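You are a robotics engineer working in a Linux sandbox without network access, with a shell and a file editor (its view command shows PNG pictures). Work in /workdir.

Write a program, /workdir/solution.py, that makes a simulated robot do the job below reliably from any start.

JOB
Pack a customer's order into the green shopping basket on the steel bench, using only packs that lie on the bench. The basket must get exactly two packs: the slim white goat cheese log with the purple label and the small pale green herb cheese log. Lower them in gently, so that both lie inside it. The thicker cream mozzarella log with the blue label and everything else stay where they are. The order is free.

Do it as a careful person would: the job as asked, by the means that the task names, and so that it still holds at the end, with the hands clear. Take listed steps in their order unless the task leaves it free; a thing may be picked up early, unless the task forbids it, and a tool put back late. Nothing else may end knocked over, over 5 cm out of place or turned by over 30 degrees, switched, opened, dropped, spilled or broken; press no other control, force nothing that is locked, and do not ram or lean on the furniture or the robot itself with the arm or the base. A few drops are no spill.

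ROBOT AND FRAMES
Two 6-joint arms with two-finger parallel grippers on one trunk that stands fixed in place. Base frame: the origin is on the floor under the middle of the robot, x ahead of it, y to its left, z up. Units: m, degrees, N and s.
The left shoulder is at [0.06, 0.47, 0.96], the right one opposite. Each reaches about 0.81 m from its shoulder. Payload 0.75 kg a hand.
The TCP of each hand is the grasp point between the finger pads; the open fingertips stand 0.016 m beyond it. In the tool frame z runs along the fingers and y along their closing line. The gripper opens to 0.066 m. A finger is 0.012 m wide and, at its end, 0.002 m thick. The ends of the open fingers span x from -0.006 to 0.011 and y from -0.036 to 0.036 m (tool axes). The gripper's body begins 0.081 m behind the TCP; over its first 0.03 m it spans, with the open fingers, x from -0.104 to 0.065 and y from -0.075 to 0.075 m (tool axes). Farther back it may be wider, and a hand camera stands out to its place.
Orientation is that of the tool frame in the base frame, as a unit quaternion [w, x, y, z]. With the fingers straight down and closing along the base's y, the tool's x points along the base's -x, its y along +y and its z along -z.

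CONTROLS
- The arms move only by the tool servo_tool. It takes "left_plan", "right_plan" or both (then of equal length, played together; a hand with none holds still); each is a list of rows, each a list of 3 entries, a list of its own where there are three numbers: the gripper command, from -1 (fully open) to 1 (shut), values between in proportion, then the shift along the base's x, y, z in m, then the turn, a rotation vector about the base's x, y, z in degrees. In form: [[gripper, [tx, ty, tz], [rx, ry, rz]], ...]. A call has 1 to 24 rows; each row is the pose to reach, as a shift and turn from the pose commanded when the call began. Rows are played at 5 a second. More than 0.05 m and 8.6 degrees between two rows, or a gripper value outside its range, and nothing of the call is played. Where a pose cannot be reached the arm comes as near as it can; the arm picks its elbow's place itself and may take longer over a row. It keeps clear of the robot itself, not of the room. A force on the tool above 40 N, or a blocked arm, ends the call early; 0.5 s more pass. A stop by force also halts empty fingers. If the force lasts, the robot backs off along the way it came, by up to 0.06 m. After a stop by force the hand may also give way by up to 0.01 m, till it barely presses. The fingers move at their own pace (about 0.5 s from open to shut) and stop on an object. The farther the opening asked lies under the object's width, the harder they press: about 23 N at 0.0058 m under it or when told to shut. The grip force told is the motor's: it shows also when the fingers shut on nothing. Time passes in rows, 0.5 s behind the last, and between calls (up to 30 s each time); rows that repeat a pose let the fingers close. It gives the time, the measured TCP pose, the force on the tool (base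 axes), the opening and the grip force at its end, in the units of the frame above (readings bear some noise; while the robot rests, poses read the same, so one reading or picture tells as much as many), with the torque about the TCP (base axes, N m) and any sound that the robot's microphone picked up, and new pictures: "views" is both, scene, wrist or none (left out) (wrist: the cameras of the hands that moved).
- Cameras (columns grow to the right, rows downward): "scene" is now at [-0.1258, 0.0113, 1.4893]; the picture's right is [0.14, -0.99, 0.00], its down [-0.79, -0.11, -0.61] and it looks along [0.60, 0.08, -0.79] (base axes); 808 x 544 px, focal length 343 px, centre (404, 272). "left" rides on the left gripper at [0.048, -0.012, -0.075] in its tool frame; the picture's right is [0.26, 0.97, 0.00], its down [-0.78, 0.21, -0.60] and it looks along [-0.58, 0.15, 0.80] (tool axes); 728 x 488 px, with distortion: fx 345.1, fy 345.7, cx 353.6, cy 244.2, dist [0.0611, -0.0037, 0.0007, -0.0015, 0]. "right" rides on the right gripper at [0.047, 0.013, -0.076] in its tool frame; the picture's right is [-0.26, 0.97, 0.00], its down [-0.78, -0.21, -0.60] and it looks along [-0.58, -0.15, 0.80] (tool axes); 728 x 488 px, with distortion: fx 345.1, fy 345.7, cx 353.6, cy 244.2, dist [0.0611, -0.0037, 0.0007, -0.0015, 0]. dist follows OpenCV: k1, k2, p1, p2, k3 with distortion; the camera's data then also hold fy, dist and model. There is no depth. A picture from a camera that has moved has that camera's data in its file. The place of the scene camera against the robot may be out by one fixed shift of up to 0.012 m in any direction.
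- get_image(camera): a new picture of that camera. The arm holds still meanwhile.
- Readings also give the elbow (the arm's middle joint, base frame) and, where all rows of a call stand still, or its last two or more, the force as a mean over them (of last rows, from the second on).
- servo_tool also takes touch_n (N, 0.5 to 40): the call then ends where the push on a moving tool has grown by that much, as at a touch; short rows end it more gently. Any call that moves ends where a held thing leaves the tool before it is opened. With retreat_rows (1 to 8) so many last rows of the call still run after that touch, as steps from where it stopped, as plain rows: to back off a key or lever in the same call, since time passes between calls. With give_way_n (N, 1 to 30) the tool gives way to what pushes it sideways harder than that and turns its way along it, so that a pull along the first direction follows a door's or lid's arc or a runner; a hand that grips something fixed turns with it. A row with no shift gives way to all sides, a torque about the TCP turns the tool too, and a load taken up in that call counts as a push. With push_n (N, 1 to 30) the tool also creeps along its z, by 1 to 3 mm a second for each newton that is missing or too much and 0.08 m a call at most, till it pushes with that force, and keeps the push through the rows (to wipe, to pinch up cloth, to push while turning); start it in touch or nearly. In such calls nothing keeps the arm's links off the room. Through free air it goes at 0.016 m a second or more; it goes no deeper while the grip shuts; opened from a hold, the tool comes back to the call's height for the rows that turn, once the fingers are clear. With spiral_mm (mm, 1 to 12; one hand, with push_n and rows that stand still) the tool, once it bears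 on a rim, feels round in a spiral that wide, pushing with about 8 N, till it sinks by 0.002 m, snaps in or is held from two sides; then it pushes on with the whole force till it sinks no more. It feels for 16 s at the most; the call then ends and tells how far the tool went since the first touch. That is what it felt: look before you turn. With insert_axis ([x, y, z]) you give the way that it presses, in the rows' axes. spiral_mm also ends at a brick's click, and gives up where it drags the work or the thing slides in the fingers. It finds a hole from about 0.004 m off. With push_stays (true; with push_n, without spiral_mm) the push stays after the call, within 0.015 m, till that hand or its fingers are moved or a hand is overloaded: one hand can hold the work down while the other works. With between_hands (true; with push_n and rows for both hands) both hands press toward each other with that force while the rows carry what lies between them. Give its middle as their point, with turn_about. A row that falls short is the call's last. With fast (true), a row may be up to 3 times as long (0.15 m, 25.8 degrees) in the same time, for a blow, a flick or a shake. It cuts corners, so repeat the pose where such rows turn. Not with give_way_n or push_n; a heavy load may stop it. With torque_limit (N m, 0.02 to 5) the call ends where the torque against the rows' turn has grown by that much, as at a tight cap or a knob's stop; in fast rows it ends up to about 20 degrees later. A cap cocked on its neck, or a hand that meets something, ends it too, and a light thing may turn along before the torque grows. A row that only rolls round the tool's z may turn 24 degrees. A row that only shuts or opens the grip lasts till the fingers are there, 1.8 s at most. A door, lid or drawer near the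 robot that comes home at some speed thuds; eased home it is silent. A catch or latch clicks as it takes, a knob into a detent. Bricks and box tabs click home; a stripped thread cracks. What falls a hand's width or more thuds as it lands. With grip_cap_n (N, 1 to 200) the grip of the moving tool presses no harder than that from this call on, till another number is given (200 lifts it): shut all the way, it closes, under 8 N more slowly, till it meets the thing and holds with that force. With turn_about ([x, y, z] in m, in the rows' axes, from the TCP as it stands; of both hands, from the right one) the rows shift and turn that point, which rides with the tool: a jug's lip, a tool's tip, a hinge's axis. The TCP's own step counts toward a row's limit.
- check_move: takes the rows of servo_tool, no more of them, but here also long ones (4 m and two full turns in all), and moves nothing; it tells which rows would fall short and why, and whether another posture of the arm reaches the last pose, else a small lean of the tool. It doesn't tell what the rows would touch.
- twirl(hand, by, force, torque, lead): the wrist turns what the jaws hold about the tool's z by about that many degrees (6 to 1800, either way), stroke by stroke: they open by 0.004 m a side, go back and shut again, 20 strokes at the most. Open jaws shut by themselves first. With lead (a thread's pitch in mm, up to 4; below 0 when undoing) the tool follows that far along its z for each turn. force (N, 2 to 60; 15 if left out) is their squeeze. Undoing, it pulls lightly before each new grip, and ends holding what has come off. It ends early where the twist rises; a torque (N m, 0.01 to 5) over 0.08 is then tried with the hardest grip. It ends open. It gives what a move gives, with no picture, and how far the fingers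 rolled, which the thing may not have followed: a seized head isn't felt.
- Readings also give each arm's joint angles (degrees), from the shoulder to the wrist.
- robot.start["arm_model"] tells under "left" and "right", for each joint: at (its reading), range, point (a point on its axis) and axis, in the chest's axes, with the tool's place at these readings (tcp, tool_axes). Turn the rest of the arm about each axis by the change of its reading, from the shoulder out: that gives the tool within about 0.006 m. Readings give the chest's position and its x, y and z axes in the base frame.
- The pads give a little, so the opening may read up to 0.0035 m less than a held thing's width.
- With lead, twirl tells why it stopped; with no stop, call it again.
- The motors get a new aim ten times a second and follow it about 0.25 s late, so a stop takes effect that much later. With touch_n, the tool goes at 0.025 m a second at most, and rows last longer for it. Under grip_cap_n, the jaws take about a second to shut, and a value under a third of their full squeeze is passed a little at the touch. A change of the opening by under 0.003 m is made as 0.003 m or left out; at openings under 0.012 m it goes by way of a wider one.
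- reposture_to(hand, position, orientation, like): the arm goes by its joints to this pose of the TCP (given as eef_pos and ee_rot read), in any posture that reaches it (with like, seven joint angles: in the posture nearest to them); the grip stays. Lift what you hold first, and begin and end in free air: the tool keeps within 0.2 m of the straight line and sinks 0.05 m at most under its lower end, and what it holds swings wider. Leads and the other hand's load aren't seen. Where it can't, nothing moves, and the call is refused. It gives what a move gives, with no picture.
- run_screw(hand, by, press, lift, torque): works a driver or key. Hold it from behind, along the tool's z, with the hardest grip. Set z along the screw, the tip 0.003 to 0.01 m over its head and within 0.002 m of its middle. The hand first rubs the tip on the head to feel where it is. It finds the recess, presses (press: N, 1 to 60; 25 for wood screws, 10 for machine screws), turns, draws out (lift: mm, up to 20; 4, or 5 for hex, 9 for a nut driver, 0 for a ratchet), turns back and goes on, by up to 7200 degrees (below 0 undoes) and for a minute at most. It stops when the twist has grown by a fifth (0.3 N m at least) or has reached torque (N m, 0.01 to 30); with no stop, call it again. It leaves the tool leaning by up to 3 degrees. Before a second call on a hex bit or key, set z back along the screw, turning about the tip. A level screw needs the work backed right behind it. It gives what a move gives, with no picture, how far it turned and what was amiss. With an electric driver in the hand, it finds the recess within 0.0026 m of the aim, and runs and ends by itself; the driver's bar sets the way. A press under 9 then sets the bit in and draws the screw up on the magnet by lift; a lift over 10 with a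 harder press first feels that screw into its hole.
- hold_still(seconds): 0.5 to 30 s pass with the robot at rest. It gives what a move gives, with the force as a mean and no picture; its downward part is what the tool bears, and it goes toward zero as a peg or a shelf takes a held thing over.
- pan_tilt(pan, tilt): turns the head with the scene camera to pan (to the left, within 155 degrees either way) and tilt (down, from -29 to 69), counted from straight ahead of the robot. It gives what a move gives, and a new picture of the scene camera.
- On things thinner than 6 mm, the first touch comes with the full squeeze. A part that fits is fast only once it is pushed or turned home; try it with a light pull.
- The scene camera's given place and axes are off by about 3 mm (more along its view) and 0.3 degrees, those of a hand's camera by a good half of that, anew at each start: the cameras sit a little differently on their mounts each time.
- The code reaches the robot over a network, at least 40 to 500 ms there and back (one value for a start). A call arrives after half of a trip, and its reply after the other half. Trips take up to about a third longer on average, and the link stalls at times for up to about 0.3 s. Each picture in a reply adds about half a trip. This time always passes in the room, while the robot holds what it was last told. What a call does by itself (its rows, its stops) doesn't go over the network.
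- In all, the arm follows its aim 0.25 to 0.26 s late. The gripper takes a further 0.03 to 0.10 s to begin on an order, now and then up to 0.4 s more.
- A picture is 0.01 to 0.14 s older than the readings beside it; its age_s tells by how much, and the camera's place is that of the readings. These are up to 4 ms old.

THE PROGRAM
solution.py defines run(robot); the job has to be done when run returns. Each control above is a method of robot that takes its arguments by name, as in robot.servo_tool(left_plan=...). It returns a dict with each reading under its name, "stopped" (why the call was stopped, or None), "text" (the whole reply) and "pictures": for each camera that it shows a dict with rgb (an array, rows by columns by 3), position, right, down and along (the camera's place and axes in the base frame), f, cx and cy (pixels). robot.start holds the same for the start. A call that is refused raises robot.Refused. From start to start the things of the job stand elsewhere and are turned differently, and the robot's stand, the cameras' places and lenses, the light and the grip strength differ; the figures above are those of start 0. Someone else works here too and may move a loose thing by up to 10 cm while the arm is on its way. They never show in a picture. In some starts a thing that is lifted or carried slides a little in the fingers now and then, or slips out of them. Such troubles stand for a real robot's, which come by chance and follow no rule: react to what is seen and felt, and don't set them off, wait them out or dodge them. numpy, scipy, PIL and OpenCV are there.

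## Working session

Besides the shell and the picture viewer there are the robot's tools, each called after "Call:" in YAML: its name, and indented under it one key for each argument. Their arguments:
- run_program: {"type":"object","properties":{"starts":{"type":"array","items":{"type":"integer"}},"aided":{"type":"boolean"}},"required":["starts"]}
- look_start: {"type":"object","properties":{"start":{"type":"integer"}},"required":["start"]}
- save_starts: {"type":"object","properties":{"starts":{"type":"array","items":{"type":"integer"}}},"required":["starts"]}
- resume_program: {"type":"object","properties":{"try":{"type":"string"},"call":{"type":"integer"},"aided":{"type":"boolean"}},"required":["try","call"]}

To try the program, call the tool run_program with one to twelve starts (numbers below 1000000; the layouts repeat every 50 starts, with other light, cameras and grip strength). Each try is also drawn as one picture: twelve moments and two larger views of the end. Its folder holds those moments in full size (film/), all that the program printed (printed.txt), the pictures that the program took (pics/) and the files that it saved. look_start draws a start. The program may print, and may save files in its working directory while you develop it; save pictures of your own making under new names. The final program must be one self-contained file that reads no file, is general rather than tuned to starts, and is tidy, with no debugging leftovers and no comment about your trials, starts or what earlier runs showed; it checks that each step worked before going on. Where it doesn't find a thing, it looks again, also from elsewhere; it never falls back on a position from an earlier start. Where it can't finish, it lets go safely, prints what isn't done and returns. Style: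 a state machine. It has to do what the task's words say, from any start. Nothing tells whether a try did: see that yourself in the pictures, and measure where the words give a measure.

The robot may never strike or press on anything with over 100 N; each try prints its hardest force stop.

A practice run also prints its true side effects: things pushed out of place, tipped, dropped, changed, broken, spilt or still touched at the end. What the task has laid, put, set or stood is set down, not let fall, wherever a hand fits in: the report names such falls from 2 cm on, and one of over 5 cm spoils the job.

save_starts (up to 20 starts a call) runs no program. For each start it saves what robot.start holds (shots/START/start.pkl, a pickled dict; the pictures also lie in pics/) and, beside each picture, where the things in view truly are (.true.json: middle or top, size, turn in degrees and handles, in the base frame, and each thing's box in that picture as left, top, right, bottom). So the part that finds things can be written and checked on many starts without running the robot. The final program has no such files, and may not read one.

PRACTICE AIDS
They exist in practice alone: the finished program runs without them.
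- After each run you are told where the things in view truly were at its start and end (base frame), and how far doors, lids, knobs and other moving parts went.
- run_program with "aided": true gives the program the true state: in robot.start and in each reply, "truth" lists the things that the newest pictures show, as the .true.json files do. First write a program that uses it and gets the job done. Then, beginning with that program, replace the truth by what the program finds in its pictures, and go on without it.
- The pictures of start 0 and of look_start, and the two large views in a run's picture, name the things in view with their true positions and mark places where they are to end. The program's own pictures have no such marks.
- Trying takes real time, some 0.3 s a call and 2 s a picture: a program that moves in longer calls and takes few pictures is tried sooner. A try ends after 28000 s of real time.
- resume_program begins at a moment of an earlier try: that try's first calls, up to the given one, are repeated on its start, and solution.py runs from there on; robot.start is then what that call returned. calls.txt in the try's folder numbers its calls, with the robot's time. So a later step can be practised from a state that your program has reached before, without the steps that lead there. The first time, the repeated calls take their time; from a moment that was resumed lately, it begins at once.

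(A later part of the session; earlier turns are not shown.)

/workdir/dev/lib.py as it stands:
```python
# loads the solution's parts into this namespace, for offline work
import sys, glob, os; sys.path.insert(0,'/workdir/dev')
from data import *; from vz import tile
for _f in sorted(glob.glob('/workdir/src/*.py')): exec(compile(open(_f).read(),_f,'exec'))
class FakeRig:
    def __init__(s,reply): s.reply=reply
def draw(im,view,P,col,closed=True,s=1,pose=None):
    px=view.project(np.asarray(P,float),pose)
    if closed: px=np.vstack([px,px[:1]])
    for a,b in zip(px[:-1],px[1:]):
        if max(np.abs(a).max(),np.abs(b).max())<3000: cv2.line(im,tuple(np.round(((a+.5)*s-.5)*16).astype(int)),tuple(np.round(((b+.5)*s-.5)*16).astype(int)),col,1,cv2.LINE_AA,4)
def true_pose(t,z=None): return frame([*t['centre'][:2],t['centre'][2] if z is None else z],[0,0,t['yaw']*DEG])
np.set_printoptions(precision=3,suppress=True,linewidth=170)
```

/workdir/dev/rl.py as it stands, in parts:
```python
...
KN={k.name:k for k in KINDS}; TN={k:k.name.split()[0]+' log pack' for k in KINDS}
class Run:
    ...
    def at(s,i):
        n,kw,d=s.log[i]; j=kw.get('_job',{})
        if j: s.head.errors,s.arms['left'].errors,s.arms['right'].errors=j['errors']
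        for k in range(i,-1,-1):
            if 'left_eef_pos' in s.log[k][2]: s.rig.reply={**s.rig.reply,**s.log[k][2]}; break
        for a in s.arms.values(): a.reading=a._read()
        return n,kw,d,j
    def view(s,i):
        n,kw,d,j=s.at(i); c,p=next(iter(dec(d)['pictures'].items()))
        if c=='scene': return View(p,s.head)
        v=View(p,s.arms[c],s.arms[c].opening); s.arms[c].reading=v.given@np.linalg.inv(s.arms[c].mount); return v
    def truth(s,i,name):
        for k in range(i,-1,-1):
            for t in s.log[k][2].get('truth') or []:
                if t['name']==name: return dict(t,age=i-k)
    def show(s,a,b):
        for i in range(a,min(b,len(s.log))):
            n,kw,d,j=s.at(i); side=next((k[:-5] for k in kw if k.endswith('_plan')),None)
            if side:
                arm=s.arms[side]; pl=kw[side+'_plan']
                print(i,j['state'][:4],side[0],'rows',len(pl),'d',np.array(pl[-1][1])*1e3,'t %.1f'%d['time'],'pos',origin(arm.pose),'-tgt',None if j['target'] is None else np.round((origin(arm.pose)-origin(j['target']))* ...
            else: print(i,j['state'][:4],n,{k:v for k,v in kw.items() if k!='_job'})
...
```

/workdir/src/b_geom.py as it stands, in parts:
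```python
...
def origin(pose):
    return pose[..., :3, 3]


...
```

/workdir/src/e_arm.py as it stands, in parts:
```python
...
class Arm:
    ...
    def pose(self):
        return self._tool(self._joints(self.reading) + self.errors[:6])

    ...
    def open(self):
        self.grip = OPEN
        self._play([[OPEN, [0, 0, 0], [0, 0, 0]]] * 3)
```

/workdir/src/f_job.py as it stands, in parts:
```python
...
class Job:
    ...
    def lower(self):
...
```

Call:
run_program:
  starts: [0,2,3,5,6,7,8,9,10,11]
  aided: true

```text
start 0: the program ran to its end; ended at 354 s after 193 calls; force stops 0; side effects: none; picture: runs/013_start0/film.png
truly, at the start (base frame, m): goat log pack middle [0.38, 0.35, 0.821], turned -73.0 degrees; shopping basket middle [0.528, -0.031, 0.915], turned -179.0 degrees; herb log pack middle [0.436, -0.387, 0.821], turned -34.0 degrees; mozzarella log pack middle [0.49, -0.49, 0.825], turned 0.0 degrees
truly, at the end (base frame, m): goat log pack middle [0.442, -0.042, 0.825], turned -87.0 degrees; shopping basket middle [0.528, -0.031, 0.915], turned -180.0 degrees; herb log pack middle [0.521, -0.058, 0.825], turned 91.0 degrees; mozzarella log pack middle [0.49, -0.49, 0.825], turned 0.0 degrees
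truly, parts that move: shopping basket right handle turns from 90 (shut) to -12 (open) degrees: 90 at the start, 90 to 90 on the way, 90 at the end; shopping basket left handle turns from 90 (shut) to -12 (open) degrees: 90 at the start, 90 to 90 on the way, 90 at the end; deli scale tare button slides from 0 (shut) to 2 (open) mm: -0 at the start, -0 to -0 on the way, -0 at the end
release: the right arm fell short
approach: there is no room for the hand
approach: there is no room for the hand
approach: there is no room for the hand
approach: there is no room for the hand
approach: there is no room for the hand
approach: there is no room for the hand
approach: there is no room for the hand
Not done: the goat cheese log isn't in the basket.
surv1 cali4 sear38 choo44 appr44 gras48 lift57 lowe65 rele75 insp79 sear82 choo82 appr82 gras86 lift95 hand103 lowe123 rele134 reco138 sear142 choo154 appr154 reco154 sear157 choo160 appr160 reco160 sear163 choo166 appr166 reco166 sear169 choo172 appr172 reco172 sear175 choo178 appr178 reco178 sear181 choo184 appr184 reco184 sear187 choo190 appr190 reco190 sear193 choo193 fini193 t=354

start 2: the program ran to its end; ended at 343 s after 158 calls; force stops 0; side effects: none; picture: runs/013_start2/film.png
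truly, at the start (base frame, m): goat log pack middle [0.353, 0.396, 0.821], turned 129.0 degrees; shopping basket middle [0.42, 0.03, 0.915], turned -90.0 degrees; herb log pack middle [0.414, -0.287, 0.821], turned 85.0 degrees; shopping basket left handle middle [0.421, 0.192, 1.034], turned to 90.0 degrees (shut 90.0, open -12.0); mozzarella log pack middle [0.39, -0.44, 0.825], turned 0.0 degrees; shopping basket right handle middle [0.421, -0.132, 1.034], turned to 90.0 degrees (shut 90.0, open -12.0); tub lid middle [0.58, -0.51, 0.86], turned -80.0 degrees; tub lid middle [0.57, -0.38, 0.851], turned -90.0 degrees; grated parmesan tub middle [0.58, -0.51, 0.831], turned -80.0 degrees; herb feta tub middle [0.57, -0.38, 0.826], turned -90.0 degrees; tub lid middle [0.57, -0.65, 0.858], turned -90.0 degrees; fresh cut baby swiss wedge middle [0.578, 0.441, 0.818], turned -80.0 degrees; tub lid middle [0.575, -0.25, 0.885], turned -90.0 degrees
truly, at the end (base frame, m): goat log pack middle [0.413, 0.102, 0.825], turned 136.0 degrees; shopping basket middle [0.42, 0.03, 0.915], turned -90.0 degrees; herb log pack middle [0.411, -0.056, 0.825], turned -139.0 degrees; mozzarella log pack middle [0.39, -0.44, 0.825], turned 0.0 degrees; shopping basket left handle middle [0.421, 0.192, 1.034], turned to 90.0 degrees (shut 90.0, open -12.0)
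truly, parts that move: shopping basket left handle turns from 90 (shut) to -12 (open) degrees: 90 at the start, 90 to 90 on the way, 90 at the end; shopping basket right handle turns from 90 (shut) to -12 (open) degrees: 90 at the start, 90 to 90 on the way, 90 at the end; deli scale tare button slides from 0 (shut) to 2 (open) mm: -0 at the start, -0 to -0 on the way, -0 at the end; sealer switch turns from -22 (shut) to 22 (open) degrees: -22 at the start, -22 to -22 on the way, -22 at the end; print button slides from 0 (shut) to 3 (open) mm: -0 at the start, -0 to -0 on the way, -0 at the end; printer switch turns from -22 (shut) to 22 (open) degrees: -22 at the start, -22 to -22 on the way, -22 at the end
lift: the right arm stopped in row 1 (right hand): the held thing left the tool; the commanded pose is now the measured one
grasp: the log isn't under the hand
surv1 cali4 sear38 choo44 appr44 gras48 lift57 reco63 sear67 choo70 appr70 gras74 reco75 sear79 choo82 appr82 gras86 lift95 lowe103 rele113 insp117 sear120 choo120 appr120 gras124 lift133 lowe141 rele151 insp155 sear158 choo158 fini158 t=342

start 3: the program ran to its end; ended at 229 s after 141 calls; force stops 0; side effects: none; picture: runs/013_start3/film.png
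truly, at the start (base frame, m): goat log pack middle [0.297, 0.282, 0.821], turned 103.0 degrees; shopping basket middle [0.42, -0.07, 0.915], turned -90.0 degrees; herb log pack middle [0.443, -0.402, 0.821], turned -79.0 degrees; shopping basket right handle middle [0.421, -0.232, 1.034], turned to 90.0 degrees (shut 90.0, open -12.0); mozzarella log pack middle [0.39, -0.54, 0.825], turned 0.0 degrees; tub lid middle [0.575, -0.35, 0.885], turned -90.0 degrees; tub lid middle [0.57, -0.48, 0.851], turned -90.0 degrees; shopping basket left handle middle [0.421, 0.092, 1.034], turned to 90.0 degrees (shut 90.0, open -12.0); herb feta tub middle [0.57, -0.48, 0.826], turned -90.0 degrees; tub lid middle [0.58, -0.61, 0.86], turned -80.0 degrees; expired brined feta tub middle [0.575, -0.35, 0.843], turned -90.0 degrees; spare price tag middle [0.56, 0.47, 0.801], turned -90.0 degrees
truly, at the end (base frame, m): goat log pack middle [0.422, -0.037, 0.825], turned -54.0 degrees; shopping basket middle [0.42, -0.07, 0.915], turned -90.0 degrees; herb log pack middle [0.414, -0.149, 0.825], turned 129.0 degrees; mozzarella log pack middle [0.39, -0.54, 0.825], turned 0.0 degrees; shopping basket right handle middle [0.421, -0.232, 1.034], turned to 90.0 degrees (shut 90.0, open -12.0)
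truly, parts that move: shopping basket right handle turns from 90 (shut) to -12 (open) degrees: 90 at the start, 90 to 90 on the way, 90 at the end; shopping basket left handle turns from 90 (shut) to -12 (open) degrees: 90 at the start, 90 to 90 on the way, 90 at the end; deli scale tare button slides from 0 (shut) to 2 (open) mm: -0 at the start, -0 to -0 on the way, -0 at the end; sealer switch turns from -22 (shut) to 22 (open) degrees: -22 at the start, -22 to -22 on the way, -22 at the end; print button slides from 0 (shut) to 3 (open) mm: -0 at the start, -0 to -0 on the way, -0 at the end; printer switch turns from -22 (shut) to 22 (open) degrees: -22 at the start, -22 to -22 on the way, -22 at the end
surv1 cali4 sear38 choo44 appr44 gras48 lift57 lowe65 rele76 insp80 sear83 choo83 appr83 gras87 lift96 hand104 lowe124 rele134 insp138 sear141 choo141 fini141 t=229

start 5: the program ran to its end; ended at 418 s after 202 calls; force stops 0; side effects: none; picture: runs/013_start5/film.png
truly, at the start (base frame, m): goat log pack middle [0.415, 0.471, 0.821], turned 10.0 degrees; shopping basket middle [0.451, 0.021, 0.915], turned 2.0 degrees; herb log pack middle [0.383, -0.269, 0.821], turned -11.0 degrees; mozzarella log pack middle [0.39, -0.44, 0.825], turned 0.0 degrees; tub lid middle [0.58, -0.51, 0.86], turned -80.0 degrees; tub lid middle [0.57, -0.38, 0.851], turned -90.0 degrees; grated parmesan tub middle [0.58, -0.51, 0.831], turned -80.0 degrees; herb feta tub middle [0.57, -0.38, 0.826], turned -90.0 degrees; tub lid middle [0.57, -0.65, 0.858], turned -90.0 degrees; fresh cut baby swiss wedge middle [0.578, 0.441, 0.818], turned -80.0 degrees; tub lid middle [0.575, -0.25, 0.885], turned -90.0 degrees
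truly, at the end (base frame, m): goat log pack middle [0.383, 0.017, 0.825], turned 43.0 degrees; shopping basket middle [0.451, 0.021, 0.915], turned 2.0 degrees; herb log pack middle [0.399, -0.173, 0.821], turned -13.0 degrees; mozzarella log pack middle [0.39, -0.44, 0.825], turned 0.0 degrees
truly, parts that move: shopping basket left handle turns from 90 (shut) to -12 (open) degrees: 90 at the start, 90 to 90 on the way, 90 at the end; deli scale tare button slides from 0 (shut) to 2 (open) mm: -0 at the start, -0 to -0 on the way, -0 at the end; shopping basket right handle turns from 90 (shut) to -12 (open) degrees: 90 at the start, 90 to 90 on the way, 90 at the end; sealer switch turns from -22 (shut) to 22 (open) degrees: -22 at the start, -22 to -22 on the way, -22 at the end
grasp: the log isn't under the hand
grasp: the right hand came down on something
grasp: the right hand came down on something
grasp: the right hand came down on something
grasp: the right hand came down on something
grasp: the right hand came down on something
grasp: the right hand came down on something
grasp: the right hand came down on something
inspect: not seen
Not done: the herb cheese log isn't in the basket.
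surv1 cali4 sear38 choo44 appr44 gras48 reco49 sear53 choo56 appr56 gras60 reco65 sear69 choo72 appr72 gras76 reco79 sear83 choo86 appr86 gras90 reco95 sear99 choo102 appr102 gras106 reco111 sear115 choo118 appr118 gras122 reco128 sear132 choo135 appr135 gras139 reco144 sear148 choo151 appr151 gras155 reco160 sear164 choo164 appr164 gras168 lift177 lowe185 rele195 insp199 sear202 choo202 fini202 t=418

start 6: the program ran to its end; ended at 261 s after 143 calls; force stops 0; side effects: none; picture: runs/013_start6/film.png
truly, at the start (base frame, m): goat log pack middle [0.428, 0.331, 0.821], turned -148.0 degrees; shopping basket middle [0.432, -0.025, 0.915], turned 0.0 degrees; herb log pack middle [0.49, -0.258, 0.821], turned 34.0 degrees; mozzarella log pack middle [0.44, -0.44, 0.825], turned 0.0 degrees; tub lid middle [0.63, -0.51, 0.86], turned -80.0 degrees; tub lid middle [0.62, -0.38, 0.851], turned -90.0 degrees
truly, at the end (base frame, m): goat log pack middle [0.404, -0.012, 0.825], turned 90.0 degrees; shopping basket middle [0.432, -0.025, 0.915], turned 0.0 degrees; herb log pack middle [0.315, -0.021, 0.825], turned -91.0 degrees; mozzarella log pack middle [0.44, -0.44, 0.825], turned 0.0 degrees
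truly, parts that move: shopping basket left handle turns from 90 (shut) to -12 (open) degrees: 90 at the start, 90 to 90 on the way, 90 at the end; shopping basket right handle turns from 90 (shut) to -12 (open) degrees: 90 at the start, 90 to 90 on the way, 90 at the end; sealer switch turns from -22 (shut) to 22 (open) degrees: -22 at the start, -22 to -22 on the way, -22 at the end; deli scale tare button slides from 0 (shut) to 2 (open) mm: -0 at the start, -0 to -0 on the way, -0 at the end
lift: the left arm stopped in row 10 (left hand): the held thing left the tool; the commanded pose is now the measured one
surv1 cali4 sear38 choo44 appr44 gras48 lift57 lowe65 rele75 insp79 sear82 choo82 appr82 gras86 lift95 reco98 sear102 choo105 appr105 gras109 lift118 lowe126 rele136 insp140 sear143 choo143 fini143 t=260

start 7: the program ran to its end; ended at 186 s after 121 calls; force stops 0; side effects: none; picture: runs/013_start7/film.png
truly, at the start (base frame, m): goat log pack middle [0.343, 0.288, 0.821], turned 24.0 degrees; shopping basket middle [0.42, -0.02, 0.915], turned -90.0 degrees; herb log pack middle [0.396, -0.32, 0.821], turned 179.0 degrees; shopping basket right handle middle [0.421, -0.182, 1.034], turned to 90.0 degrees (shut 90.0, open -12.0); mozzarella log pack middle [0.39, -0.49, 0.825], turned 0.0 degrees; shopping basket left handle middle [0.421, 0.142, 1.034], turned to 90.0 degrees (shut 90.0, open -12.0); tub lid middle [0.57, -0.43, 0.851], turned -90.0 degrees; tub lid middle [0.58, -0.56, 0.86], turned -80.0 degrees; tub lid middle [0.575, -0.3, 0.885], turned -90.0 degrees; herb feta tub middle [0.57, -0.43, 0.826], turned -90.0 degrees; grated parmesan tub middle [0.58, -0.56, 0.831], turned -80.0 degrees; spare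 price tag middle [0.56, 0.52, 0.801], turned -90.0 degrees; fresh cut baby swiss wedge middle [0.578, 0.391, 0.818], turned -80.0 degrees
truly, at the end (base frame, m): goat log pack middle [0.412, 0.05, 0.825], turned -46.0 degrees; shopping basket middle [0.42, -0.02, 0.915], turned -90.0 degrees; herb log pack middle [0.409, -0.088, 0.825], turned 142.0 degrees; mozzarella log pack middle [0.39, -0.49, 0.825], turned 0.0 degrees; shopping basket right handle middle [0.421, -0.182, 1.034], turned to 90.0 degrees (shut 90.0, open -12.0)
truly, parts that move: shopping basket right handle turns from 90 (shut) to -12 (open) degrees: 90 at the start, 90 to 90 on the way, 90 at the end; shopping basket left handle turns from 90 (shut) to -12 (open) degrees: 90 at the start, 90 to 90 on the way, 90 at the end; deli scale tare button slides from 0 (shut) to 2 (open) mm: -0 at the start, -0 to -0 on the way, -0 at the end; sealer switch turns from -22 (shut) to 22 (open) degrees: -22 at the start, -22 to -22 on the way, -22 at the end; print button slides from 0 (shut) to 3 (open) mm: -0 at the start, -0 to -0 on the way, -0 at the end; printer switch turns from -22 (shut) to 22 (open) degrees: -22 at the start, -22 to -22 on the way, -22 at the end
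surv1 cali4 sear38 choo44 appr44 gras48 lift57 lowe65 rele75 insp79 sear83 choo83 appr83 gras87 lift96 lowe104 rele114 insp118 sear121 choo121 fini121 t=186

start 8: the program ran to its end; ended at 313 s after 155 calls; force stops 0; side effects: goat log pack was let fall 4 cm into its place; herb log pack was let fall 3 cm into its place; picture: runs/013_start8/film.png
truly, at the start (base frame, m): goat log pack middle [0.364, 0.363, 0.821], turned -57.0 degrees; shopping basket middle [0.42, -0.02, 0.915], turned -90.0 degrees; herb log pack middle [0.419, -0.387, 0.821], turned 7.0 degrees; shopping basket right handle middle [0.421, -0.182, 1.034], turned to 90.0 degrees (shut 90.0, open -12.0); mozzarella log pack middle [0.39, -0.49, 0.825], turned 0.0 degrees; shopping basket left handle middle [0.421, 0.142, 1.034], turned to 90.0 degrees (shut 90.0, open -12.0); tub lid middle [0.57, -0.43, 0.851], turned -90.0 degrees; tub lid middle [0.58, -0.56, 0.86], turned -80.0 degrees; tub lid middle [0.575, -0.3, 0.885], turned -90.0 degrees; herb feta tub middle [0.57, -0.43, 0.826], turned -90.0 degrees; grated parmesan tub middle [0.58, -0.56, 0.831], turned -80.0 degrees; spare price tag middle [0.56, 0.52, 0.801], turned -90.0 degrees; fresh cut baby swiss wedge middle [0.578, 0.391, 0.818], turned -80.0 degrees; expired brined feta tub middle [0.575, -0.3, 0.843], turned -90.0 degrees
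truly, at the end (base frame, m): goat log pack middle [0.366, 0.362, 0.821], turned -52.0 degrees; shopping basket middle [0.42, -0.02, 0.915], turned -90.0 degrees; herb log pack middle [0.412, -0.1, 0.825], turned 123.0 degrees; fresh cut baby swiss wedge middle [0.578, 0.391, 0.818], turned -80.0 degrees; fresh cut alpine reserve wedge middle [0.582, 0.219, 0.816], turned 100.0 degrees; spare price tag middle [0.56, 0.52, 0.801], turned -90.0 degrees; shopping basket left handle middle [0.421, 0.142, 1.035], turned to 90.0 degrees (shut 90.0, open -12.0); spare price tag middle [0.56, 0.64, 0.801], turned -90.0 degrees; date stamp middle [0.68, 0.52, 0.839], turned -90.0 degrees; mozzarella log pack middle [0.39, -0.49, 0.825], turned 0.0 degrees; shopping basket right handle middle [0.421, -0.182, 1.034], turned to 90.0 degrees (shut 90.0, open -12.0)
truly, parts that move: shopping basket right handle turns from 90 (shut) to -12 (open) degrees: 90 at the start, 90 to 90 on the way, 90 at the end; shopping basket left handle turns from 90 (shut) to -12 (open) degrees: 90 at the start, 90 to 90 on the way, 90 at the end; deli scale tare button slides from 0 (shut) to 2 (open) mm: -0 at the start, -0 to -0 on the way, -0 at the end; sealer switch turns from -22 (shut) to 22 (open) degrees: -22 at the start, -22 to -22 on the way, -22 at the end; print button slides from 0 (shut) to 3 (open) mm: -0 at the start, -0 to -0 on the way, -0 at the end; printer switch turns from -22 (shut) to 22 (open) degrees: -22 at the start, -22 to -22 on the way, -22 at the end
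lower: the right arm stopped in row 4 (right hand): the held thing left the tool; the commanded pose is now the measured one
lift: the left arm stopped in row 10 (left hand): the held thing left the tool; the commanded pose is now the measured one
Not done: the herb cheese log isn't in the basket.
Not done: the goat cheese log isn't in the basket.
surv1 cali4 sear38 choo44 appr44 gras48 lift57 lowe65 reco72 sear76 choo139 appr139 gras143 lift152 reco155 fini155 t=312

start 9: the program ran to its end; ended at 229 s after 140 calls; force stops 0; side effects: none; picture: runs/013_start9/film.png
truly, at the start (base frame, m): goat log pack middle [0.396, 0.233, 0.821], turned -165.0 degrees; shopping basket middle [0.47, -0.07, 0.915], turned -90.0 degrees; herb log pack middle [0.463, -0.398, 0.821], turned 50.0 degrees; shopping basket right handle middle [0.471, -0.232, 1.034], turned to 90.0 degrees (shut 90.0, open -12.0); shopping basket left handle middle [0.471, 0.092, 1.034], turned to 90.0 degrees (shut 90.0, open -12.0)
truly, at the end (base frame, m): goat log pack middle [0.475, -0.068, 0.825], turned 0.0 degrees; shopping basket middle [0.47, -0.07, 0.915], turned -90.0 degrees; herb log pack middle [0.457, -0.154, 0.825], turned -1.0 degrees; mozzarella log pack middle [0.44, -0.54, 0.825], turned 0.0 degrees; shopping basket right handle middle [0.471, -0.232, 1.034], turned to 90.0 degrees (shut 90.0, open -12.0)
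truly, parts that move: shopping basket right handle turns from 90 (shut) to -12 (open) degrees: 90 at the start, 90 to 90 on the way, 90 at the end; shopping basket left handle turns from 90 (shut) to -12 (open) degrees: 90 at the start, 90 to 90 on the way, 90 at the end; deli scale tare button slides from 0 (shut) to 2 (open) mm: -0 at the start, -0 to -0 on the way, -0 at the end; print button slides from 0 (shut) to 3 (open) mm: -0 at the start, -0 to -0 on the way, -0 at the end; sealer switch turns from -22 (shut) to 22 (open) degrees: -22 at the start, -22 to -22 on the way, -22 at the end; printer switch turns from -22 (shut) to 22 (open) degrees: -22 at the start, -22 to -22 on the way, -22 at the end
surv1 cali4 sear38 choo44 appr44 gras48 lift57 lowe65 rele75 insp79 sear82 choo82 appr82 gras86 lift95 hand103 lowe123 rele133 insp137 sear140 choo140 fini140 t=229

start 10: the program ran to its end; ended at 238 s after 131 calls; force stops 0; side effects: none; picture: runs/013_start10/film.png
truly, at the start (base frame, m): goat log pack middle [0.5, 0.329, 0.821], turned -88.0 degrees; shopping basket middle [0.47, -0.02, 0.915], turned -90.0 degrees; herb log pack middle [0.379, -0.357, 0.821], turned -82.0 degrees; mozzarella log pack middle [0.44, -0.49, 0.825], turned 0.0 degrees; shopping basket right handle middle [0.471, -0.182, 1.034], turned to 90.0 degrees (shut 90.0, open -12.0); shopping basket left handle middle [0.471, 0.142, 1.034], turned to 90.0 degrees (shut 90.0, open -12.0); tub lid middle [0.62, -0.43, 0.851], turned -90.0 degrees; tub lid middle [0.63, -0.56, 0.86], turned -80.0 degrees
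truly, at the end (base frame, m): goat log pack middle [0.456, 0.066, 0.825], turned 3.0 degrees; shopping basket middle [0.47, -0.02, 0.915], turned -90.0 degrees; herb log pack middle [0.46, -0.09, 0.825], turned 119.0 degrees; mozzarella log pack middle [0.44, -0.49, 0.825], turned 0.0 degrees
truly, parts that move: shopping basket right handle turns from 90 (shut) to -12 (open) degrees: 90 at the start, 90 to 90 on the way, 90 at the end; shopping basket left handle turns from 90 (shut) to -12 (open) degrees: 90 at the start, 90 to 90 on the way, 90 at the end; sealer switch turns from -22 (shut) to 22 (open) degrees: -22 at the start, -22 to -22 on the way, -22 at the end; deli scale tare button slides from 0 (shut) to 2 (open) mm: -0 at the start, -0 to -0 on the way, -0 at the end; print button slides from 0 (shut) to 3 (open) mm: -0 at the start, -0 to -0 on the way, -0 at the end; printer switch turns from -22 (shut) to 22 (open) degrees: -22 at the start, -22 to -22 on the way, -22 at the end
approach: the log isn't where it was
surv1 cali4 sear38 choo44 appr44 gras48 lift57 lowe65 rele76 insp80 sear83 choo83 appr83 reco86 sear90 choo93 appr93 gras97 lift106 lowe114 rele124 insp128 sear131 choo131 fini131 t=237

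start 11: the program ran to its end; ended at 232 s after 141 calls; force stops 0; side effects: none; picture: runs/013_start11/film.png
truly, at the start (base frame, m): goat log pack middle [0.357, 0.267, 0.821], turned 58.0 degrees; shopping basket middle [0.445, -0.111, 0.915], turned 3.0 degrees; herb log pack middle [0.42, -0.412, 0.821], turned 5.0 degrees; mozzarella log pack middle [0.39, -0.54, 0.825], turned 0.0 degrees; shopping basket left handle middle [0.283, -0.119, 1.034], turned to 90.0 degrees (shut 90.0, open -12.0); tub lid middle [0.575, -0.35, 0.885], turned -90.0 degrees; tub lid middle [0.57, -0.48, 0.851], turned -90.0 degrees; herb feta tub middle [0.57, -0.48, 0.826], turned -90.0 degrees; tub lid middle [0.58, -0.61, 0.86], turned -80.0 degrees; expired brined feta tub middle [0.575, -0.35, 0.843], turned -90.0 degrees; spare price tag middle [0.56, 0.47, 0.801], turned -90.0 degrees
truly, at the end (base frame, m): goat log pack middle [0.503, -0.118, 0.825], turned -27.0 degrees; shopping basket middle [0.445, -0.111, 0.915], turned 3.0 degrees; herb log pack middle [0.366, -0.121, 0.825], turned -35.0 degrees; mozzarella log pack middle [0.39, -0.54, 0.825], turned 0.0 degrees
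truly, parts that move: shopping basket left handle turns from 90 (shut) to -12 (open) degrees: 90 at the start, 90 to 90 on the way, 90 at the end; deli scale tare button slides from 0 (shut) to 2 (open) mm: -0 at the start, -0 to -0 on the way, -0 at the end; shopping basket right handle turns from 90 (shut) to -12 (open) degrees: 90 at the start, 90 to 90 on the way, 90 at the end; sealer switch turns from -22 (shut) to 22 (open) degrees: -22 at the start, -22 to -22 on the way, -22 at the end; printer lid turns from 0 (shut) to 80 (open) degrees: -0 at the start, -0 to -0 on the way, -0 at the end
surv1 cali4 sear38 choo44 appr44 gras48 lift57 lowe65 rele75 insp79 sear82 choo82 appr82 gras86 lift95 hand103 lowe124 rele134 insp138 sear141 choo141 fini141 t=232
```

```bash
cd /workdir && cat > /tmp/t10.py <<'E'
exec(open('/workdir/dev/rl.py').read())
for name in sys.argv[1:]:
    r=Run(name); line=''; base=None
    for i in range(1,len(r.log)):
        n,kw,d,j=r.at(i)
        if n=='servo_tool' and d['stopped']: line+=' [%d STOP %s w%.3f t%.1f]'%(i,d['stopped'][11:17],r.arms[j['arm']].opening,d['time']-t0)
        if n=='get_image' and j['state'] in('LIFT','LOWER','RELEASE','HAND_OVER') and kw['camera']==j['arm']:
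            r.view(i); arm=r.arms[j['arm']]; k=KN[j['kind']]; t=r.truth(i,TN[k]); L=arm.pose@j['held']; e=arm.pose[:3,:3].T@(np.array(t['centre'])-origin(L))*1e3
            if r.log[i-1][1]['_job']['state']=='GRASP': line+='\n %s %s %s g%.1f'%(name[4:],k.name[0],j['arm'][0],r.rig.reply[arm.side+'_gripper_force']); t0=r.rig.reply['time']
            line+=' |%s%d x%.0f z%.0f a%d'%(j['state'][:2].lower(),i,e[0],e[2],t['tilt']-np.degrees(np.arccos(L[2,2])))
    print(line)
E
python3 /tmp/t10.py $(ls runs | grep 013_) | grep -v '^$'; cat > /tmp/t8.py <<'E'
exec(open('/workdir/dev/rl.py').read())
r=Run('013_start8'); r.show(68,73); r.show(150,155)
r=Run('013_start2'); r.show(59,64)
r=Run('013_start6'); r.show(97,99)
r=Run('013_start0'); r.show(130,139); print(r.log[137][2]['text'][-420:])
r=Run('013_start5'); r.show(56,65)
E
python3 /tmp/t8.py | grep -v get_image | cut -c1-200
```

```text
 start0 h r g4.7 |li57 x3 z-2 a0 |li60 x2 z-2 a0 |li63 x4 z-2 a0 |lo66 x3 z-2 a0 |lo69 x3 z-2 a0 |re75 x3 z-2 a0
 start0 g l g11.2 |li95 x1 z-1 a0 |li98 x1 z-2 a0 |li101 x2 z-1 a0 |ha106 x4 z-0 a0 |ha121 x-6 z4 a1 |lo125 x-4 z5 a0 |lo128 x-3 z6 a0 |re134 x-3 z6 a-1
 start10 h r g4.4 |li57 x2 z-1 a0 |li60 x2 z-0 a0 |li63 x4 z1 a0 |lo67 x-2 z2 a0 |lo70 x1 z-1 a0 |re76 x2 z-2 a-3
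 start10 g l g9.8 |li106 x-6 z-1 a0 |li109 x-6 z-1 a0 |li112 x-6 z0 a0 |lo115 x-6 z3 a0 |lo118 x-9 z1 a0 |re124 x-10 z0 a0
 start11 h r g4.9 |li57 x2 z-1 a0 |li60 x2 z-1 a0 |li63 x2 z1 a0 |lo66 x2 z8 a0 |lo69 x1 z8 a0 |re75 x0 z5 a0
 start11 g l g9.9 |li95 x3 z-1 a0 |li98 x2 z-1 a0 |li101 x3 z-1 a0 |ha107 x0 z-1 a0 |ha122 x-3 z2 a-2 |lo125 x-4 z1 a0 |lo128 x-5 z3 a0 |re134 x-5 z3 a1
 start2 h r g5.1 |li57 x-8 z-2 a0 |li60 x-3 z54 a0 [62 STOP row 1  w0.000 t8.1]
 start2 h r g6.4 |li95 x-9 z-5 a0 |li98 x-9 z-4 a-1 |li101 x-8 z-5 a1 |lo104 x-0 z-3 a-1 |lo107 x0 z-2 a-1 |re113 x1 z-2 a-1
 start2 g l g10.2 |li133 x-9 z-0 a0 |li136 x-9 z-1 a0 |li139 x-8 z-1 a0 |lo142 x-2 z2 a0 |lo145 x-6 z-1 a0 |re151 x-6 z-0 a0
 start3 h r g6.7 |li57 x8 z-1 a0 |li60 x8 z-2 a0 |li63 x8 z-2 a0 |lo67 x-3 z-2 a0 |lo70 x-2 z-2 a0 |re76 x-2 z-2 a0
 start3 g l g9.9 |li96 x3 z-1 a0 |li99 x4 z-2 a0 |li102 x4 z-1 a0 |ha107 x1 z-3 a0 |ha122 x3 z10 a-2 |lo125 x7 z3 a-7 |lo128 x7 z2 a-7 |re134 x7 z0 a2
 start5 g l g10.2 |li177 x-3 z-2 a0 |li180 x-3 z-2 a0 |li183 x-1 z-2 a0 |lo186 x-1 z-2 a0 |lo189 x-1 z-2 a1 |re195 x-1 z-2 a0
 start6 h r g4.5 |li57 x11 z-5 a0 |li60 x15 z12 a-1 |li63 x14 z12 a1 |lo66 x2 z18 a-1 |lo69 x1 z18 a0 |re75 x-0 z8 a-11
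 start6 g l g11.4 |li95 x-0 z-1 a0 [97 STOP row 10 w0.027 t4.0]
 start6 g l g10.6 |li118 x1 z-1 a0 |li121 x1 z-1 a0 |li124 x2 z-1 a0 |lo127 x-3 z10 a-1 |lo130 x-4 z9 a-1 |re136 x-4 z9 a0
 start7 h r g5.2 |li57 x1 z-1 a0 |li60 x1 z-1 a0 |li63 x1 z-0 a0 |lo66 x1 z-1 a0 |lo69 x0 z-0 a0 |re75 x1 z-2 a0
 start7 g l g9.7 |li96 x-2 z-1 a0 |li99 x-2 z-0 a0 |li102 x-1 z-1 a0 |lo105 x-1 z-1 a0 |lo108 x-1 z-1 a0 |re114 x-1 z-1 a0
 start8 h r g5.3 |li57 x10 z-2 a0 |li60 x10 z18 a0 |li63 x9 z23 a0 |lo66 x-3 z21 a0 |lo69 x-5 z20 a0 [71 STOP row 4  w0.022 t21.6]
 start8 g l g9.9 |li152 x0 z-3 a0 [154 STOP row 10 w0.039 t3.5]
 start9 h r g4.5 |li57 x-1 z-1 a0 |li60 x-1 z-0 a0 |li63 x0 z4 a2 |lo66 x7 z4 a1 |lo69 x7 z3 a-1 |re75 x6 z2 a-4
 start9 g l g9.7 |li95 x7 z-1 a0 |li98 x6 z-1 a0 |li101 x7 z-0 a0 |ha106 x0 z-2 a5 |ha121 x-10 z7 a5 |lo124 x-6 z3 a1 |lo127 x-6 z6 a-13 |re133 x-5 z-1 a2
68 LOWE r rows 16 d [  23.49    12.276 -246.865] t 108.2 pos [ 0.42  -0.098  0.883] -tgt [-5.7 -6.1 53.8] F [-0.1, 2.0, 3.4] w 0.0472 g 6.5 
71 LOWE r rows 6 d [  7.294  10.492 -18.801] t 110.9 pos [ 0.425 -0.091  0.872] -tgt [-0.7  1.1 43.2] F [-7.0, -8.1, -2.6] w 0.0222 g 0.0 stopped in row 4 (right hand): the held thing left the tool; t
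72 RECO r rows 3 d [0. 0. 0.] t 112.3 pos [ 0.425 -0.091  0.872] -tgt [-0.6  1.2 43.3] F [-6.8, -6.9, -1.6] w 0.0655 g 0.1 
150 GRAS l rows 4 d [ 0.458 -0.334 -9.132] t 305.9 pos [0.369 0.364 0.825] -tgt [-0.2  1.  -0.8] F [3.7, -1.9, 6.2] w 0.0659 g 0.0 
151 GRAS l rows 7 d [0. 0. 0.] t 308.9 pos [0.368 0.365 0.822] -tgt [-1.2  1.5 -3. ] F [4.3, -0.5, 5.8] w 0.0499 g 9.9 
154 LIFT l rows 10 d [ 8.743 -3.493 69.275] t 312.4 pos [0.372 0.361 0.883] -tgt [ 3.  -2.1 57.2] F [1.6, -1.2, 1.8] w 0.039 g 0.0 stopped in row 10 (left hand): the held thing left the tool; the comm
59 LIFT r rows 10 d [ 8.01  -5.753 69.76 ] t 121.7 pos [ 0.418 -0.289  0.877] -tgt [ 1.5 -8.5 51.7] F [-2.6, 0.0, -8.8] w 0.0491 g 0.0 
62 LIFT r rows 15 d [ -1.997  -1.805 242.184] t 125.1 pos [ 0.419 -0.289  0.882] -tgt [ 2.4 -8.6 56.6] F [-0.8, 0.1, 0.7] w 0.0 g 11.1 stopped in row 1 (right hand): the held thing left the tool; the 
63 RECO r rows 3 d [0. 0. 0.] t 127.1 pos [ 0.419 -0.289  0.882] -tgt [ 2.5 -8.6 56.4] F [4.4, 2.9, 2.5] w 0.0659 g 0.2 
97 LIFT l rows 10 d [ 7.835 -7.274 69.514] t 177.3 pos [0.427 0.334 0.873] -tgt [ 1.4 -2.2 48.2] F [-0.1, -0.8, 0.7] w 0.027 g 0.0 stopped in row 10 (left hand): the held thing left the tool; the comm
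98 RECO l rows 3 d [0. 0. 0.] t 178.9 pos [0.427 0.333 0.873] -tgt [ 1.3 -2.4 48.2] F [-0.7, -0.5, 1.3] w 0.0661 g 0.0 
130 LOWE r rows 6 d [  2.98    8.353 -21.101] t 210.6 pos [ 0.442 -0.052  0.874] -tgt [ 0.1  2.8 31.5] F [-18.7, -21.9, -0.2] w 0.0499 g 9.4 
131 LOWE r rows 5 d [ -0.67   -8.646 -20.714] t 212.2 pos [ 0.441 -0.056  0.858] -tgt [-1.3 -0.7 15.4] F [4.9, 5.1, 3.9] w 0.0499 g 9.2 
132 LOWE r rows 4 d [ 1.17   0.592 -9.385] t 213.6 pos [ 0.441 -0.057  0.847] -tgt [-0.8 -2.2  4.4] F [-6.0, -5.2, 2.1] w 0.0499 g 9.2 
133 LOWE r rows 3 d [-0.158  2.972 -4.521] t 214.7 pos [ 0.442 -0.055  0.843] -tgt [0.4 0.1 0.5] F [0.3, 0.1, 3.7] w 0.0499 g 9.8 
136 RELE r rows 3 d [0. 0. 0.] t 216.5 pos [ 0.442 -0.055  0.842] -tgt [-0.1  0.4  0. ] F [-3.4, -3.0, 3.3] w 0.0659 g 0.0 
137 RELE r rows 18 d [-24.443 -16.675 304.261] t 220.1 pos [ 0.443 -0.055  1.083] -tgt [  1.2   0.3 240.3] F [8.2, 8.7, 0.1] w 0.0659 g 0.0 
138 RECO r rows 3 d [0. 0. 0.] t 221.3 pos [ 0.443 -0.055  1.083] -tgt [  1.1   0.3 240.3] F [8.2, 8.4, -1.4] w 0.0659 g 0.1 
 angles: [47.6, 45.8, 0.0, 14.2, -1.6, 106.9, -44.4]
right_elbow: [0.233, -0.281, 1.1261]
right hand out of reach, approached as far as the arm can: row 15 (row 15: the arm is stretched; short by 0.011 m and 0.0 degrees)
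right joints allow a turn about the tool's z of: [220.0, -130.0]
chest position: [-0.0002, -0.0001, 0.9599]
chest axes: [[1.0, 0.0, 0.0], [0.0, 1.0, 0.0], [0.0, 0.0, 1.0]]
head pan, tilt: [0.1, 47.1]
56 APPR r rows 13 d [181.184 338.283 -29.801] t 106.5 pos [ 0.403 -0.208  1.126] -tgt None F [-18.9, -10.7, -14.1] w 0.066 g 0.0 
57 APPR r rows 12 d [  20.52   -14.611 -172.137] t 109.5 pos [ 0.422 -0.224  0.957] -tgt None F [2.4, 0.3, 5.5] w 0.066 g 0.1 
59 APPR r rows 7 d [  6.409  35.007 -81.92 ] t 111.9 pos [ 0.424 -0.191  0.872] -tgt None F [-15.1, -8.2, 2.3] w 0.066 g 0.1 
61 GRAS r rows 4 d [-2.59   7.597 -8.556] t 113.5 pos [ 0.421 -0.184  0.863] -tgt [21.  -9.7 38.1] F [-14.8, -8.6, 2.2] w 0.066 g 0.0 
62 GRAS r rows 4 d [ -8.833   0.351 -10.595] t 114.9 pos [ 0.42  -0.183  0.859] -tgt [19.5 -8.1 34.3] F [10.7, 3.0, 10.8] w 0.066 g 0.0 
64 GRAS r rows 4 d [ -6.437   2.75  -10.868] t 116.5 pos [ 0.42  -0.182  0.857] -tgt [19.8 -7.9 32.9] F [13.9, 0.9, 18.4] w 0.066 g 0.1 
```

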